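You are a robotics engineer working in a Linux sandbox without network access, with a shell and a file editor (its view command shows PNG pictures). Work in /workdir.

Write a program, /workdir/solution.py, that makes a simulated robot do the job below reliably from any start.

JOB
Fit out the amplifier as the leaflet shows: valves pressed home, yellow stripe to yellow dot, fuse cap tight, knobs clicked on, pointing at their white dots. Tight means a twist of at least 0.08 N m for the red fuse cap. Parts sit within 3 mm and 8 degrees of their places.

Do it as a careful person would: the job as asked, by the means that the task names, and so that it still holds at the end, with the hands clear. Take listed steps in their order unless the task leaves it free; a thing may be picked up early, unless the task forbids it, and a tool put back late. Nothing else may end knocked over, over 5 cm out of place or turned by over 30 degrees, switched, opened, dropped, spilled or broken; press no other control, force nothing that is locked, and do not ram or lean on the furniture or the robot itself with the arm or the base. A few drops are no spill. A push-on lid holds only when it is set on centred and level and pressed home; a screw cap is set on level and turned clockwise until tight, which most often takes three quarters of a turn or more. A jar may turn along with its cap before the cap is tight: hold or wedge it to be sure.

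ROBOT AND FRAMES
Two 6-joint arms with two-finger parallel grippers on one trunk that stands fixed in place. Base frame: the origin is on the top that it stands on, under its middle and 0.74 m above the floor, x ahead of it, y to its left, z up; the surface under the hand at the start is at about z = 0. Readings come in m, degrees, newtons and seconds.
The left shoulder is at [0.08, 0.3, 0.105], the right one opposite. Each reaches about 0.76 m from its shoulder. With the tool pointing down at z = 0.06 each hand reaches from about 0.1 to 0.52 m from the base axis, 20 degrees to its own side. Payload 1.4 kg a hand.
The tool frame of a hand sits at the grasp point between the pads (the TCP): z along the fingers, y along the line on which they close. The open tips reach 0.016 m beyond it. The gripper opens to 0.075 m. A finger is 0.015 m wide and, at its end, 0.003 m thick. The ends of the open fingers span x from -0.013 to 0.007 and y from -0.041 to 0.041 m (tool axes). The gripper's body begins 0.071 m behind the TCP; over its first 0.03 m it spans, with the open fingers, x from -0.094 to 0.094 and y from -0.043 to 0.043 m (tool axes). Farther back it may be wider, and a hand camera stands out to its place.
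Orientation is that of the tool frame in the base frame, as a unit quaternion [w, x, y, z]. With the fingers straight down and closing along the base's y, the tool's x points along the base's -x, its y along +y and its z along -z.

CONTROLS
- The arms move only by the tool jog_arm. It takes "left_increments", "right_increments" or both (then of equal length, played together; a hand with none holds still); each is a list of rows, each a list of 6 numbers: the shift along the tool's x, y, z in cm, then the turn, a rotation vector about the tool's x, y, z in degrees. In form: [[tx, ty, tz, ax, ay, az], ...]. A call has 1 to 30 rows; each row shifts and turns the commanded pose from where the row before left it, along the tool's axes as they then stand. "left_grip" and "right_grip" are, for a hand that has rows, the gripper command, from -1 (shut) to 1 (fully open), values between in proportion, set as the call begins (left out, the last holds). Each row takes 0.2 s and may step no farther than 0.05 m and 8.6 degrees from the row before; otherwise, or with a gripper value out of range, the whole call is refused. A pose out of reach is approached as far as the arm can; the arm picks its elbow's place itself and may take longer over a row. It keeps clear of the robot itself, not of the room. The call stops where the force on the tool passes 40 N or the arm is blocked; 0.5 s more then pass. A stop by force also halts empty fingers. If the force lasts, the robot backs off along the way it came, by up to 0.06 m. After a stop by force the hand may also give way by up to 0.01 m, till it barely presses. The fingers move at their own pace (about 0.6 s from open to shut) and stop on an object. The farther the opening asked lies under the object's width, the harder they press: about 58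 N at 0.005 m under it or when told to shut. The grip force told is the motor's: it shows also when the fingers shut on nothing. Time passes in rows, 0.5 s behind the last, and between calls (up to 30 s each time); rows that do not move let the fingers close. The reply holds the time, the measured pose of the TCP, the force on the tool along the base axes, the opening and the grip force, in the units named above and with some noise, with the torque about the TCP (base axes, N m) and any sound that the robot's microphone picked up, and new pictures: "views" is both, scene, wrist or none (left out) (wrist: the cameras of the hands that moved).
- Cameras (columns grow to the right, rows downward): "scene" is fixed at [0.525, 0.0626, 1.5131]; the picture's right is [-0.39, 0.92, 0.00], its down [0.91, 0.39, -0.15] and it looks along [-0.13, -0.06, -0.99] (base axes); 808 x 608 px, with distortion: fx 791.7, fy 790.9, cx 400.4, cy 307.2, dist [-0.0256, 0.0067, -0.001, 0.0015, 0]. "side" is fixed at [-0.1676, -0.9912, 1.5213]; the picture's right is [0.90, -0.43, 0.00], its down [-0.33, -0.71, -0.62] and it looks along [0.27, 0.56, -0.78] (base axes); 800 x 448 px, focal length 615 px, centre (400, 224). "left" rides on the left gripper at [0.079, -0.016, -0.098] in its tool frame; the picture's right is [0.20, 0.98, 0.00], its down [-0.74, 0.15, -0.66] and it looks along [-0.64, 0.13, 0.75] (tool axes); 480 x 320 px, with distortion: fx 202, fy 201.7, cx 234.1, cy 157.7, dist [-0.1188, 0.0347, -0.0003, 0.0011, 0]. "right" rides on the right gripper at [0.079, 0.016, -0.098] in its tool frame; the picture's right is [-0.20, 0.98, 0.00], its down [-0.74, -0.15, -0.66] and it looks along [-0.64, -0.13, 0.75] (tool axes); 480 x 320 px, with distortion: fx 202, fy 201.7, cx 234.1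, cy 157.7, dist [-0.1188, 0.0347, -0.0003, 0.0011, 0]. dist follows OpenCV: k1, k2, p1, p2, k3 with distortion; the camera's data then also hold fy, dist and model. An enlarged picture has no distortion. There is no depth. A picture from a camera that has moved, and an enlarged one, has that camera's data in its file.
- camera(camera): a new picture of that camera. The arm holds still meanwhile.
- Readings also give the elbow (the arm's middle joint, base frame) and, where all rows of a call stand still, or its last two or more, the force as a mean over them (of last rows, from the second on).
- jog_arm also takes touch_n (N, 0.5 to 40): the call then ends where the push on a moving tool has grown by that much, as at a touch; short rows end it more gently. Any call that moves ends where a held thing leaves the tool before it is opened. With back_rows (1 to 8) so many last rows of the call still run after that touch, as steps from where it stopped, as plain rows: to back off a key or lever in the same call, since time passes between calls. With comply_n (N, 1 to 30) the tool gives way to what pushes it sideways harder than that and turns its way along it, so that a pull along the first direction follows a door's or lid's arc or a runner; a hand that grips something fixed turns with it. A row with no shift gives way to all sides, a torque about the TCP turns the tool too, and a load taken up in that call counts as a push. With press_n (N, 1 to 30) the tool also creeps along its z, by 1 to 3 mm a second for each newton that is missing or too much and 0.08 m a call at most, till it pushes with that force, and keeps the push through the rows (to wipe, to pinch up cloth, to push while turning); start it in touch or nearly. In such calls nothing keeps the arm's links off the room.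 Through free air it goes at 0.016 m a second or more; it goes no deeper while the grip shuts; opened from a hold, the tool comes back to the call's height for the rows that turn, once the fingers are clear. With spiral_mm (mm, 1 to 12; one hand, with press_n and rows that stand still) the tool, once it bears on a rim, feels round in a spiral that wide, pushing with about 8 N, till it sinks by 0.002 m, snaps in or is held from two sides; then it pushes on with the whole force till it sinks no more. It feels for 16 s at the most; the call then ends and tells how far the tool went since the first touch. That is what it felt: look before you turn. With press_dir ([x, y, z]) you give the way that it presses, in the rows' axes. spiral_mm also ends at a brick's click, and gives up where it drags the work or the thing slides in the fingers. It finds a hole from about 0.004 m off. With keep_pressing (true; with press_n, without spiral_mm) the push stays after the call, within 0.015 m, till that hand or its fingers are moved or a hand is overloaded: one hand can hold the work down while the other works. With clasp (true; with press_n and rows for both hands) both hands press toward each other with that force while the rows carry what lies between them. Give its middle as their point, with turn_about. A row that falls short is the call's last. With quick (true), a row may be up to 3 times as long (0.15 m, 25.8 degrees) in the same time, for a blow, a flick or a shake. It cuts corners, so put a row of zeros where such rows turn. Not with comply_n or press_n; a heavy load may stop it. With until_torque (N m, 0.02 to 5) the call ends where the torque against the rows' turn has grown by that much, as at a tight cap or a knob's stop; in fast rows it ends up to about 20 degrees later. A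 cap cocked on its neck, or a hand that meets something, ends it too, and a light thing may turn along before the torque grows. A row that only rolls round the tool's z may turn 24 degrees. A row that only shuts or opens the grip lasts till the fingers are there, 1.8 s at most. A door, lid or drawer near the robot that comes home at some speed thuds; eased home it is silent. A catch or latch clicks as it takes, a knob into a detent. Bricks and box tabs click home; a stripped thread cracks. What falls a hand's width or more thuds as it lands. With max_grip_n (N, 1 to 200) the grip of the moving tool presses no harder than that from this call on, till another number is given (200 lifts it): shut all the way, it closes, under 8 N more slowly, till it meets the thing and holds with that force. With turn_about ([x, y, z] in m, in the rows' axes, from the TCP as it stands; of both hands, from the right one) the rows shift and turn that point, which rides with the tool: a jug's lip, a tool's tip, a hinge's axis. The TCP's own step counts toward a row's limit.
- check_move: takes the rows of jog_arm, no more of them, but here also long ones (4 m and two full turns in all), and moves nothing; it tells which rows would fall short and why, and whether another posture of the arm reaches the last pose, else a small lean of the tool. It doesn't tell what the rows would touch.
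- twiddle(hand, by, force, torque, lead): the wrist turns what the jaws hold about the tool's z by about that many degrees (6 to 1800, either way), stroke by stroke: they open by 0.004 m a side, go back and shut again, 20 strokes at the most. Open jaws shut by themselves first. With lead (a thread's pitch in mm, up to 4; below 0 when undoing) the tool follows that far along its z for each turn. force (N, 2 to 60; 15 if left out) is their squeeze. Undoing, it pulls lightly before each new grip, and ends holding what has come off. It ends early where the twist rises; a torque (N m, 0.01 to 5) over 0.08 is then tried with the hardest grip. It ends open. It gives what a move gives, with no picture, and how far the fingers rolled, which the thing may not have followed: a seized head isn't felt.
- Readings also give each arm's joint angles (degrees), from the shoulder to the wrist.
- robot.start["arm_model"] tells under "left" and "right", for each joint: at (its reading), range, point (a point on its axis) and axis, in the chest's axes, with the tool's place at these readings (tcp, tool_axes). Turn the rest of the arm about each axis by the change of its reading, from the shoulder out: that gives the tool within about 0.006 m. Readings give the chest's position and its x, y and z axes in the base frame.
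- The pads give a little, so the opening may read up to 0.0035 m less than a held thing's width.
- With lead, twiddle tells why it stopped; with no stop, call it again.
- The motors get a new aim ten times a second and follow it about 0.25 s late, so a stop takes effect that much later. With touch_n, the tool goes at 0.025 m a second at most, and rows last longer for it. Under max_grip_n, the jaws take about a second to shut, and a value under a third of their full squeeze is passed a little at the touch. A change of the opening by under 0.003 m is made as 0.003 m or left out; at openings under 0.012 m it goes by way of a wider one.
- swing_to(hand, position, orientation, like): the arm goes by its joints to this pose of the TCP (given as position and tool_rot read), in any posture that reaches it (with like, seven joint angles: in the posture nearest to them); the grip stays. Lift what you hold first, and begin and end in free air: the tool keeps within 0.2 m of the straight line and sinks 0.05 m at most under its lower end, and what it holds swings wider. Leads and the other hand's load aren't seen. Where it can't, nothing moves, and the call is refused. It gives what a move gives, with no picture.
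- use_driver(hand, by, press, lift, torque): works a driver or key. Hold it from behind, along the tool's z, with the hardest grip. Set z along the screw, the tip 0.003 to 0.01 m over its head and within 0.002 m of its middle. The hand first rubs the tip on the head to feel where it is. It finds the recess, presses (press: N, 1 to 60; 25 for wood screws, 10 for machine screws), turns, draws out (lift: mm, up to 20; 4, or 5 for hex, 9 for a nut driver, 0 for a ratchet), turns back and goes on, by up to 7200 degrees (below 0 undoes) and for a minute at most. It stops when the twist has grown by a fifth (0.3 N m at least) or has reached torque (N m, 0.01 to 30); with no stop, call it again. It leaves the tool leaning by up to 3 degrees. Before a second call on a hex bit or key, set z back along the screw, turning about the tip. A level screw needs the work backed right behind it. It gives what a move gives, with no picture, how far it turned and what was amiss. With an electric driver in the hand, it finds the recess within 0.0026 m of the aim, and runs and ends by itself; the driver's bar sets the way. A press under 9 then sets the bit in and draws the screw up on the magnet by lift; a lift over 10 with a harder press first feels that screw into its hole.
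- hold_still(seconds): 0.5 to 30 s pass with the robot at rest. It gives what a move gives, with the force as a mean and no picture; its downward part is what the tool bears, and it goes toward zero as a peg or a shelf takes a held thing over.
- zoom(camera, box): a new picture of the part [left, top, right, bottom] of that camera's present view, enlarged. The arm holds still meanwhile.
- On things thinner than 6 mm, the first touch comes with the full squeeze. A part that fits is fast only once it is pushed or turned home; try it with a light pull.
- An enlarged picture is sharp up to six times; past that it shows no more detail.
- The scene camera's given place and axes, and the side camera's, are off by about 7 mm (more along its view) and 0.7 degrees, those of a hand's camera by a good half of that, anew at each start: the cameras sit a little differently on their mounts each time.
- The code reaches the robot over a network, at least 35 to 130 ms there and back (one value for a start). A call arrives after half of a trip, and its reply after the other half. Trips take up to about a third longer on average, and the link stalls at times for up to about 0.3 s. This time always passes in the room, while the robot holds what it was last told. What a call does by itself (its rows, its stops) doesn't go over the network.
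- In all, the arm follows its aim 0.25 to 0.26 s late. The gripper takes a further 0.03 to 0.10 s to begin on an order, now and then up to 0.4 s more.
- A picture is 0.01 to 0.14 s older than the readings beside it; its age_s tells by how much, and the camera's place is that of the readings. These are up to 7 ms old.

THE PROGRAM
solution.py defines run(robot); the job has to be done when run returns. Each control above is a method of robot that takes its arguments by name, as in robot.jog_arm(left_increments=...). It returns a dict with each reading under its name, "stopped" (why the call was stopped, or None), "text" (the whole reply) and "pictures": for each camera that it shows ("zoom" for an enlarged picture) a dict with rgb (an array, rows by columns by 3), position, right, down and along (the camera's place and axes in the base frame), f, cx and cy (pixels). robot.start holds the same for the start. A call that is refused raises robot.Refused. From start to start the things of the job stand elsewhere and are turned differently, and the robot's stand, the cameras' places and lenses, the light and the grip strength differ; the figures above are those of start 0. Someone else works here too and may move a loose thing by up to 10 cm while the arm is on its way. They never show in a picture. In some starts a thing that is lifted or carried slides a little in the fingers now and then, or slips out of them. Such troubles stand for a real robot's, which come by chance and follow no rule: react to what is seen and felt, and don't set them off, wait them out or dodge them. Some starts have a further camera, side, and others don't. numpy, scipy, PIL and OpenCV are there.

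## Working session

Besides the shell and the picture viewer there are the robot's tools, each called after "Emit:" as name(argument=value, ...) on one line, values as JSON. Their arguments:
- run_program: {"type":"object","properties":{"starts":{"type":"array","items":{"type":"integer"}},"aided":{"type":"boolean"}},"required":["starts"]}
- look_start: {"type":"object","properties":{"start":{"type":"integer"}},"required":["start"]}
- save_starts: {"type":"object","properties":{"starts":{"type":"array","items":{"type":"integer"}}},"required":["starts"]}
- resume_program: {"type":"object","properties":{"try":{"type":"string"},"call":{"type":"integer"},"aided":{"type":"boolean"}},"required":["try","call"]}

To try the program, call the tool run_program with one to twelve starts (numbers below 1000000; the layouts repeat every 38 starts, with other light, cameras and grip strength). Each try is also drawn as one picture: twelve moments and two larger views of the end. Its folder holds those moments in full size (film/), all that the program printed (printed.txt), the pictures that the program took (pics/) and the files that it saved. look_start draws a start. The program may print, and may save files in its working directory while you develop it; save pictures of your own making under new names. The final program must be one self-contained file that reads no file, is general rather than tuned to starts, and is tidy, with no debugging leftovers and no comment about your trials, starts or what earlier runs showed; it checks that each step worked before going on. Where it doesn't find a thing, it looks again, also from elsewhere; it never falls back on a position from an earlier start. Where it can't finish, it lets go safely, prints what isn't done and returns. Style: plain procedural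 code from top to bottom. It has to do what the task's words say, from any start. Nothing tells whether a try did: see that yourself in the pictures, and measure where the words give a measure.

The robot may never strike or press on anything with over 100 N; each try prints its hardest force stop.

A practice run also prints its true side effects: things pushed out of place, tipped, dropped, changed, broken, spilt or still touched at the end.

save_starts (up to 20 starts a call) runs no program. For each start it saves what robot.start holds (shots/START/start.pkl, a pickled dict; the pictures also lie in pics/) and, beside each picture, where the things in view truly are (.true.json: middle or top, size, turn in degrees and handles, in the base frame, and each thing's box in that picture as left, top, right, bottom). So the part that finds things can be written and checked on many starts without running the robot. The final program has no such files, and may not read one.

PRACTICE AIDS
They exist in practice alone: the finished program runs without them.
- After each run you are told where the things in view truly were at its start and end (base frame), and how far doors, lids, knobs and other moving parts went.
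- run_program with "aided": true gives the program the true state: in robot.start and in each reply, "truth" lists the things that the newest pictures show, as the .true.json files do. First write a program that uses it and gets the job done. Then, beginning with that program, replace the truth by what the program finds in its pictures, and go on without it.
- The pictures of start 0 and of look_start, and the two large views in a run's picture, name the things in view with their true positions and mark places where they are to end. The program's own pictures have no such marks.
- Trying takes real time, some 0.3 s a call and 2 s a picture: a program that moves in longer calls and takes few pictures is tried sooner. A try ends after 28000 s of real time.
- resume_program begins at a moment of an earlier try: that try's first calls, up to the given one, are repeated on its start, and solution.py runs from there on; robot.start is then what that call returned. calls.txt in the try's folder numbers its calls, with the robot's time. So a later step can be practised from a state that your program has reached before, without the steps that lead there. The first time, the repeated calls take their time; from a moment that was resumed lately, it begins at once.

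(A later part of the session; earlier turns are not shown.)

View /workdir/runs/052_start273/film.png

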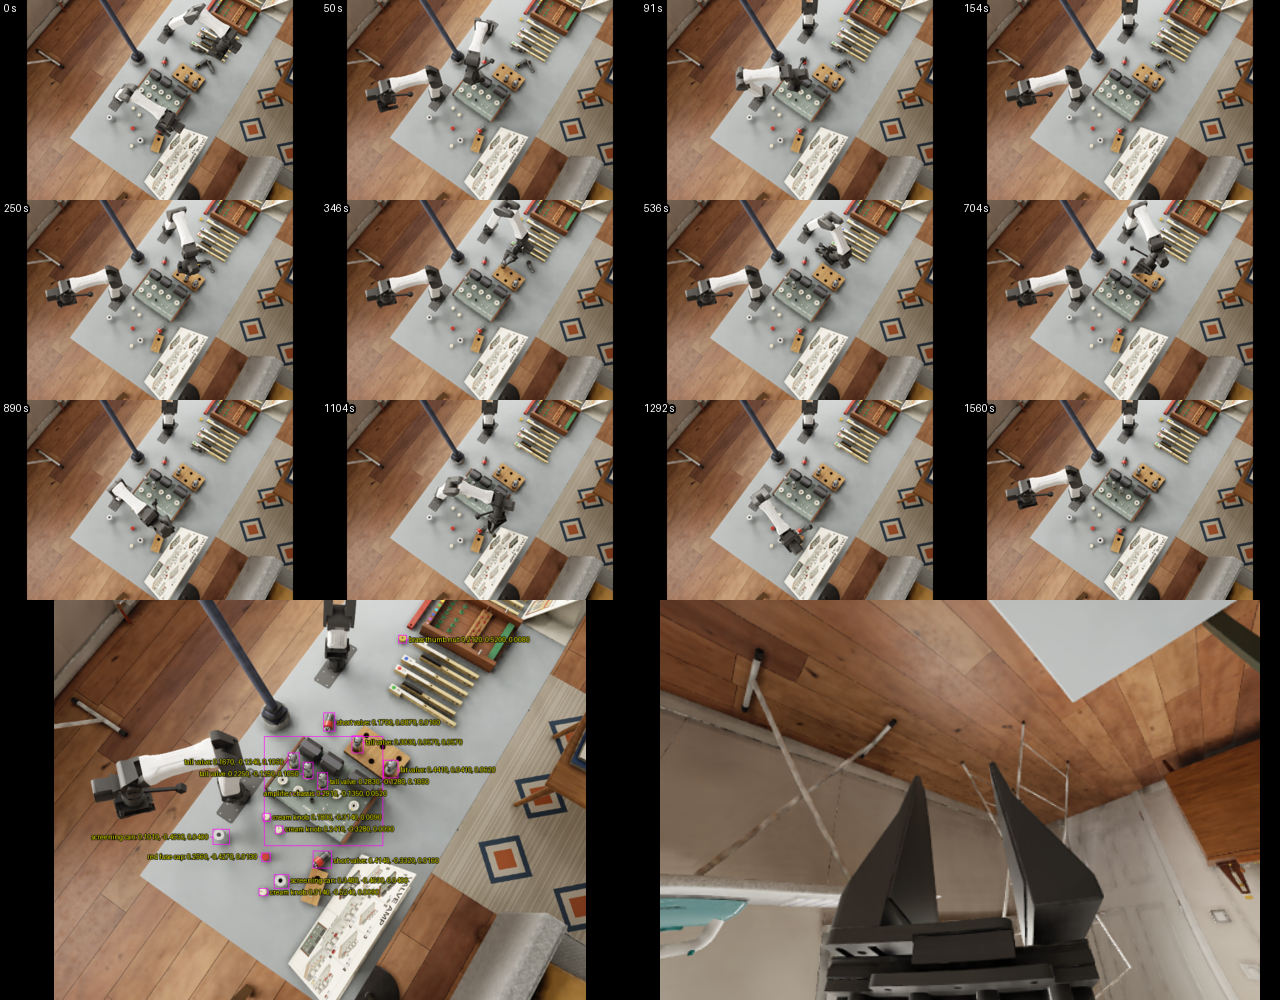

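View /workdir/runs/052_start279/film.png

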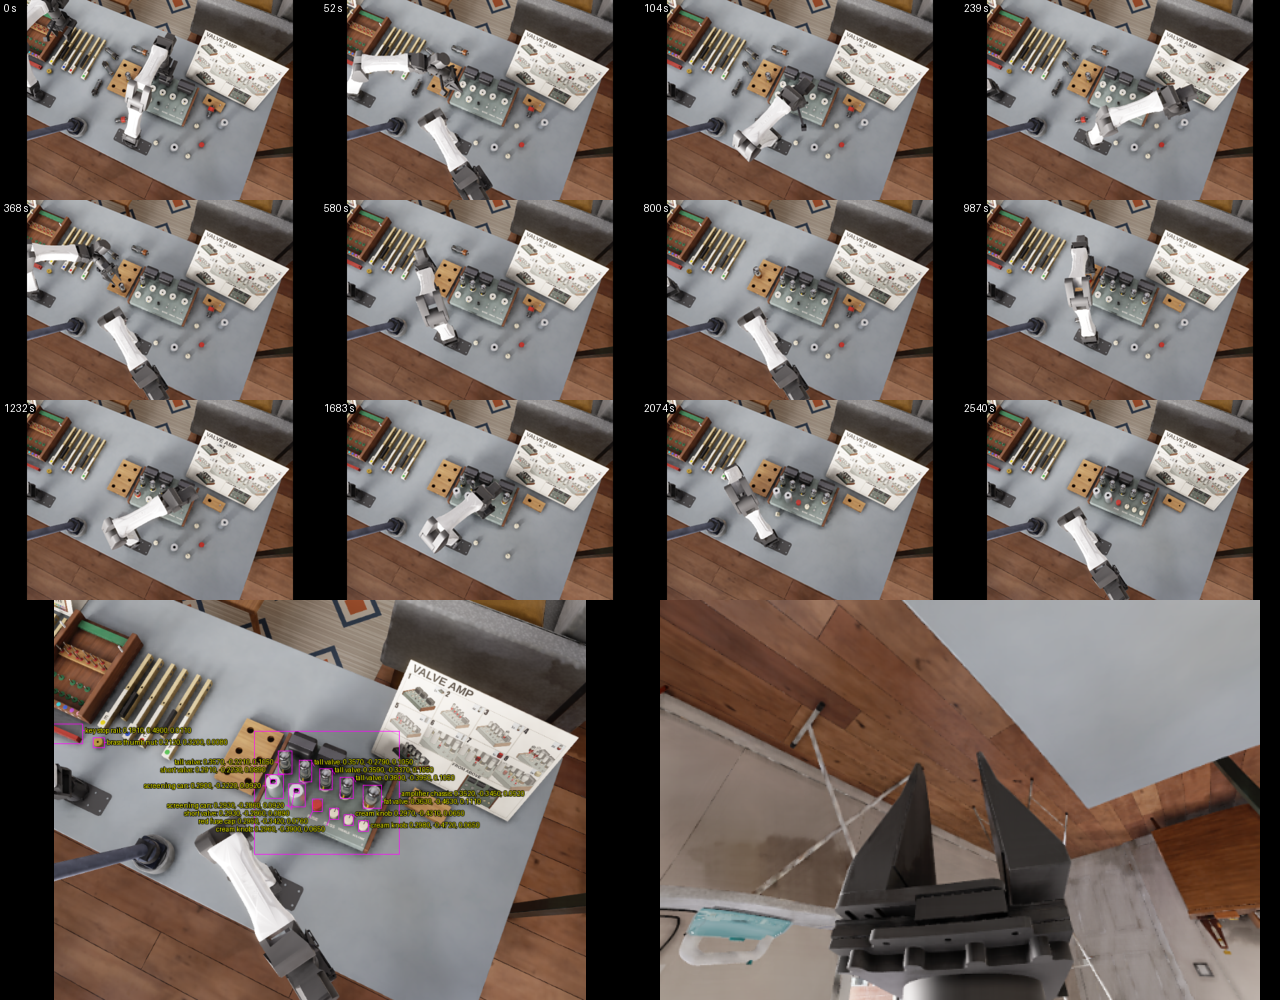

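```bash
cd /workdir; ls src; wc -l src/*.py; ls runs | tail -14
```

```text
a_geometry.py
b_world.py
c_motion.py
d_cameras.py
e_outline.py
f_finding.py
g_planning.py
h_survey.py
i_handling.py
y_setup.py
z_run.py
   195 src/a_geometry.py
   186 src/b_world.py
   225 src/c_motion.py
   278 src/d_cameras.py
   205 src/e_outline.py
   418 src/f_finding.py
   309 src/g_planning.py
   153 src/h_survey.py
   438 src/i_handling.py
    51 src/y_setup.py
   146 src/z_run.py
  2604 total
051_start298
051_start303
052_start267
052_start270
052_start273
052_start274
052_start276
052_start277
052_start279
052_start282
052_start288
052_start292
052_start293
052_start296
```

```bash
cd /workdir; cat runs/052_start273/printed.txt | tail -40; echo ------; cat runs/052_start279/printed.txt | tail -40
```

```text
316 s: fitted a tall valve
424 s: fitted a tall valve
443 s: something is in the fingers' way, 11 mm off; looking again
586 s: something is in the fingers' way, 4 mm off; looking again
1043 s: something is in the fingers' way, 8 mm off; looking again
1338 s: fitted a tall valve
1351 s: the tall valve is not where it was; looking again
1485 s: the left arm stopped: row 25 (row 25: the arm would meet the robot's body; short by 0.025 m and 6.0 degrees); looking again
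1505 s: no tall valve can be reached; looking again
1505 s: no tall valve can be reached; looking again
1505 s: no tall valve can be reached; looking again
1505 s: no tall valve can be reached; looking again
1505 s: no tall valve can be reached; looking again
1505 s: stopped, as no tall valve can be reached. Not fitted: tall valve, fat valve, short valve, short valve, screening can, screening can, fuse, fuse cap, knob, knob, knob.
------
321 s: fitted a tall valve
446 s: fitted a tall valve
570 s: fitted a tall valve
738 s: fitted a tall valve
871 s: fitted a fat valve
1035 s: fitted a short valve
1067 s: something is in the fingers' way, 8 mm off; looking again
1104 s: something is in the fingers' way, 5 mm off; looking again
1142 s: something is in the fingers' way, 9 mm off; looking again
1207 s: no short valve is to be seen; looking again
1503 s: fitted a short valve
1540 s: fitted a screening can
1577 s: fitted a screening can
1631 s: fitted a fuse
1638 s: the fuse cap is not where it was; looking again
1949 s: fitted a fuse cap
1987 s: fitted a knob
2005 s: the right arm stopped: stopped in row 5 (right hand): the held thing left the tool; the commanded pose is now the measured one; looking again
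2140 s: fitted a knob
2202 s: no knob is to be seen; looking again
2535 s: fitted a knob
```

```bash
cd /workdir; cat src/z_run.py src/h_survey.py
```

```text
def draw_back(hand):
    """Get a hand clear after a setback, and see whether it still holds its part."""
    arm = S.arm[hand]
    if arm.held:
        send(hand, [arm.aim] * 4)
        if not holds(hand, arm.route.width - 3 * MM):
            log('LOST', arm.held.kind)  # dev
            forget(arm.held)
            arm.held = None
    if arm.refuge is not None and length((tool(hand) - arm.refuge)[:3, 3]) > 6 * MM:
        refuge, arm.refuge = arm.refuge, None
        glide(hand, refuge)


def loose(kind):
    return [item for item in S.things if item.kind == kind and not item.home]


def urgency(item):
    """A leaning valve may topple, and a standing one is in the way of those that lie."""
    return np.interp(lean(item.pose) / DEG, (5, 12, 45, 80), (0, 2, 2, -2))


def bring_out(route):
    """Lay a wedged part down in the open, and find it anew: an askew grip leaves its pose in doubt."""
    pick_up(route)
    hand, pose = route.hand, any_place(route)
    travel(hand, nearest_joints(hand, lifted(pose, 0.02) @ inverse(S.arm[hand].hold)))
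    set_aside(hand, pose, route.width + 12 * MM, True)
    forget(route.item)
    survey([route.item.kind])


def fetch(kind, seat):
    """Take up one of the loose parts of a kind; a wedged one is first lifted or dragged clear."""
    inspect_new()
    if not loose(kind):
        raise Setback(f"no {NAMES[kind]} is to be seen")
    options = [(taking_costs(item, item.pose).min(), item) for item in loose(kind)]
    for cost, item in sorted(options, key=lambda option: option[0] / 2 - urgency(option[1])):
        if cost > (4.5 if item.drags < 2 else 99) and abs(item.pose[2, 2]) < 0.35:
            askew, aside = plan_askew(item, seat), plan_drag(item)
            log('=== wedged', kind, 'cost %.1f' % cost, 'askew', askew and askew.cost, 'drag', aside and aside.cost, 'at', middle(item) * 100)  # dev
            if askew and askew.cost < min(cost, aside.cost + 2 * item.drags if aside else np.inf):
                log('=== askew', askew.hand, to_vector(askew.skew) * np.repeat([1000, 1 / DEG], 3), (item.pose @ askew.skew @ askew.grip)[:3, 2], askew.opening * 1000, askew.width * 1000)  # dev
                return bring_out(askew)
            if aside and aside.cost < 2 * cost:
                log('=== drag', aside.hand, aside.move * 1000, (item.pose @ aside.grip)[:3, 2], aside.opening * 1000)  # dev
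                return drag(aside)
        route = plan(item, seat)
        if route:
            log('=== leg', kind, route.hand, 'cost %.1f' % route.cost, 'at', middle(item) * 100, 'lean', round(lean(item.pose) / DEG), item.mark, 'tilt', round(180 - lean(route.grip) / DEG), 'h', round(carry(route.grip, 7 * MM * UP)[2] * 1000), 'open', round(route.opening * 1000), 't', round(S.reply['t']))  # dev
            pick_up(route)
            return measure_hold(route.hand)
    raise Setback(f"no {NAMES[kind]} can be reached")


def fitted(kind, seat):
    return next((item for item in S.things
                 if item.home and item.kind == kind and length((item.pose - seat)[:2, 3]) < 5 * MM), None)


def fit_part(kind, seat):
    """Bring one part of a kind to a seat, with new grips where needed and a new look round after each setback."""
    setbacks, upset = 0, False
    for _ in range(24):
        try:
            if upset:
                for hand in SIDE:
                    draw_back(hand)
                survey([kind])
                upset = False
            checkpoint('leg')  # dev
            holding = [arm.route for arm in S.arm.values() if arm.held]
            if holding:
                put_down(holding[0])
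            elif not fitted(kind, seat):
                fetch(kind, seat)
            elif kind == "cap" and not S.tight:
                screw_on(fitted(kind, seat))
            else:
                return
        except TROUBLES as trouble:
            log('SETBACK', str(trouble)[:150], '' if isinstance(trouble, Setback) else traceback.format_exc())  # dev
            setbacks, upset = setbacks + (1 if loose(kind) or fitted(kind, seat) else 2), True
            if setbacks > PATIENCE:
                raise
            report(f"{trouble}; looking again")
    raise Setback(f"no grip takes the {NAMES[kind]} to its seat")


def persist(step, *arguments):
    """Do a step of the preparation; after a setback draw back and begin it anew."""
    for _ in range(2):
        try:
            return step(*arguments)
        except TROUBLES as trouble:
            log('SETBACK', str(trouble)[:150], '' if isinstance(trouble, Setback) else traceback.format_exc())  # dev
            report(f"{trouble}; trying again")
            for hand in SIDE:
                draw_back(hand)
    return step(*arguments)


def prepare():
    """Clear the view, fix the frame, calibrate both arms and take stock."""
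    for hand in SIDE:
        stand_clear(hand)
    persist(find_chassis)
    for hand in SIDE:
        persist(calibrate, hand)
        persist(park, hand)
    checkpoint('cal')  # dev
    persist(survey, STOCK)


def withdraw(hand):
    """Put down what a hand still holds, and park it."""
    arm = S.arm[hand]
    for _ in range(4):
        try:
            draw_back(hand)
            if arm.held:
                arm.route.tries = max(arm.route.tries, 2)
                put_down(arm.route)
            return park(hand)
        except TROUBLES as trouble:
            report(trouble)


def run(robot):
    set_up(robot)
    steps = seats()
    try:
        prepare()
        while steps:
            kind, seat = steps[0]
            fit_part(kind, S.chassis.pose @ seat)
            report(f"fitted a {NAMES[kind]}")
            steps.pop(0)
    except TROUBLES as trouble:
        report(f"stopped, as {trouble}. Not fitted: {', '.join(NAMES[kind] for kind, _ in steps)}.")
    for hand in SIDE:
        withdraw(hand)


# ---------------------------------------------------------------- taking stock

PARTS = [kind for kind in STOCK if kind not in HOLES]
BELIEF = dict.fromkeys(PARTS, 0.36) | {"can": 0.45, "tall": 0.38}  # the least score of a part that is truly there


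def close_look(hand, item):
    return look(hand, around(corners(item), 8 * MM))


def forget(item):
    S.things, S.last_seen = [other for other in S.things if other is not item], item.pose[:3, 3]
    S.strayed.add(item.kind)


def refute(item):
    """Forget a thing that was never there, and do not find it there again."""
    S.things = [other for other in S.things if other is not item]
    S.ghosts.append(item)


def lookouts(target, distances, flattest):
    """A hand, the nearer if it can, and safe joint readings from which its camera sees a point."""
    for count, farther, enough in ((6000, 0.0, 20), (30000, 0.08, 20), (30000, 0.16, 1)):
        for hand in nearer_first(target):
            balls, things = load_balls(hand), S.things + arm_things(OTHER[hand], parked(OTHER[hand]))
            choices = viewpoints(hand, target, (distances[0], distances[1] + farther), flattest, count, 20 * DEG)
            choices = choices[lowest(hand, choices, balls) > HEADROOM][:300]
            choices = choices[clearance(hand, choices, balls, things) > 0.03]
            if len(choices) >= enough:
                park(OTHER[hand])
                return hand, choices
    return None, None


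def identify(item, views, height):
    """Fit a part to close views, as another kind of valve or the other way up if that suits them better."""
    trials, strayed = [stand_in(item)], item.kind in S.strayed and not item.home
    if item.kind in VALVES and not tipped(item.pose) and not item.home:
        trials = [stand_in(item, kind=kind) for kind in VALVES]
    elif item.kind == "can" and strayed:
        trials.append(stand_in(item, pose=reversed_pose("can", item.pose)))
    scores = [refit(trial, views, 2 * MM, height + slack(item) * (len(views) > 1)) for trial in trials]
    item.kind, item.pose = trials[np.argmax(scores)].kind, trials[np.argmax(scores)].pose
    item.scores = scores  # dev
    if (item.kind in BORES and strayed and turn_right_way(item, views)) or max(scores) <= 0.6:
        return settle(item, views, 2.5 * MM, height + slack(item))
    return max(scores)


def inspect(item, height=0.0):
    """Look at a part from side after side till its kind, pose and mark are known; forget it if it is not there.

    Returns how well the pictures agree with it.  A doubt of its `height` may be given.
    """
    lies = tipped(item.pose)
    hand, choices = lookouts(middle(item), (0.2, 0.32), (65 if lies or item.kind in VALVES else 45) * DEG)
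    item.checked = True
    if not hand:
        return 0.0
    if lies and item.kind not in VALVES:  # its ends tell which way round it lies
        band = carry(item.pose, rings(1, [-8, HEIGHT[item.kind] / MM + 8]))
    else:
        band = carry(item.pose, rings(SOLIDS[item.kind][0][2] / MM + 2, [11 if item.kind in VALVES else 17], 24))
    rays = unit(hand_camera(hand, choices)[:, None, :3, 3] - band)
    steps = band[:, None] + rays[:, :, None] * np.geomspace(3 * MM, 0.12, 12)[:, None]
    shown = np.maximum((rays * unit(band - band.mean(0))).sum(-1), 0) ** 0.5
    shown *= gap(steps, 0.0, solid_things(item), 0.0, 0.0) > -MM
    seen, views = np.zeros(len(band)), []
    while len(views) < 4:
        weights = np.r_[1 + 20 * (item.mark == "rough"), np.ones(len(band) - 1)]  # the stripe should be at the first
        best = (np.maximum(shown - seen, 0) @ weights - 0.7 * length(choices - S.arm[hand].aim)).argmax()
        seen = np.maximum(seen, shown[best])
        travel(hand, choices[best])
        views.append(look(hand, around(corners(item), 0.02)))
        score = identify(item, views, height)
        before = item.pose
        found = item.kind in MARKED and any([measure_spin(item, view) for view in views])
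        steps = -round(heading(inverse(before) @ item.pose) / (15 * DEG))
        shown, seen = np.roll(shown, steps, 1), np.roll(seen, steps)
        to_see = shown[:, 0].max() > 0.6 > seen[0] if item.mark == "rough" else (shown - seen).max() > 0.5
        belief = 0.51 if lies and item.kind == "can" else BELIEF[item.kind]
        enough = len(views) > max(lies, score < 0.5, 2 * (belief - 0.05 < score < max(belief, 0.48)))
        if enough and (item.kind not in MARKED or item.mark == "exact" or not to_see or score < belief):
            break
    if not found and (item.mark == "unseen" or seen[0] > 0.6):
        hidden = ndimage.gaussian_filter1d(seen, 3, mode="wrap").argmin()
        item.pose, item.mark = item.pose @ turn(2, hidden * 15 * DEG), "unseen"
    log('inspect', item.kind, len(views), [round(v, 2) for v in item.scores], round(score, 2), item.mark, getattr(item, 'profile', 0), getattr(item, 'signs', ''), versus(item, views[-1]))  # dev
    keep_views('insp', views if score < 0.45 or 0.2 < lean(item.pose) < (1.2 if item.kind in VALVES else 4) else [], item)  # dev
    if score < belief and not item.home:
        refute(item)
    return score


def scan(views):
    """Add the missing things that these views show."""
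    first = not hasattr(S, 'scanned'); S.scanned = True  # dev
    find(views, HOLES, 0.4)
    find_in_holes(views, 0.6)  # first, as a standing valve may pass for one that lies along the line of sight
    find(views, PARTS, 0.5)
    find_in_holes(views, 0.25)
    find(views, PARTS, 0.38, odd=True)
    keep_views('scan', views if first or views[0].camera != 'scene' else [])  # dev
    log('scan', views[0].camera, ' '.join('%s%d' % (item.kind[:2], 100 * getattr(item, 'score', 0)) for item in S.things if item.kind in PARTS and not item.checked), 'missing', [kind for kind in STOCK if missing(kind)])  # dev


def inspect_new():
    new = [item for item in S.things if item.kind in PARTS and not item.checked]
    for item in sorted(new, key=lambda item: -item.pose[1, 3]):
        inspect(item)


def overview(swing=125):
    """Take stock with the scene camera, the arms out of the way, and look closely at what is new; returns the view."""
    for hand in SIDE:
        park(hand, swing)
    views = [look("scene")]
    for hand in filter(lambda hand: S.arm[hand].held, SIDE):
        S.arm[hand].held.pose = held_pose(hand)
    for item in solid_things(*(arm.held for arm in S.arm.values())):
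        if item.kind in STOCK and not item.home and in_sight(views[0], corners(item), solid_things(item)).mean() > 0.5:
            trial = stand_in(item)
            score = refit(trial, [closer(views, item)], 1.5 * MM)
            if score < 0.3 or length(middle(trial) - middle(item)) > 6 * MM:
                log('gone', item.kind, round(score, 2), length(middle(trial) - middle(item)) * 1000, versus(item))  # dev
                forget(item)
    scan(views)
    if swing == 125:
        map_clutter(views[0])
    inspect_new()
    return views[0]


def survey(kinds):
    """Take stock; while things of these kinds are missing, look again from elsewhere."""
    view = overview()
    if any(map(missing, kinds)):
        overview(50)
    spots = lattice(np.arange(0.08, 0.66, 0.18), np.arange(-0.6, 0.65, 0.2), [0.02])
    things = solid_things() + fixed_things()
    hidden = np.array([1 - in_sight(view, spot + rings(60, [0]), things).mean() for spot in spots])
    for spot in [S.last_seen * [1, 1, 0.5], *spots[np.argsort(length(spots - S.last_seen) - 0.4 * hidden)]]:
        hand, choices = lookouts(spot, (0.3, 0.4), 45 * DEG) if any(map(missing, kinds)) else (None, None)
        if hand:
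            travel(hand, choices[length(choices - S.arm[hand].aim).argmin()])
            scan([look(hand)])
            inspect_new()
    if any(map(missing, kinds)):
        S.ghosts, S.strayed = [], S.strayed | set(filter(missing, kinds))
    map_clutter(view)
```

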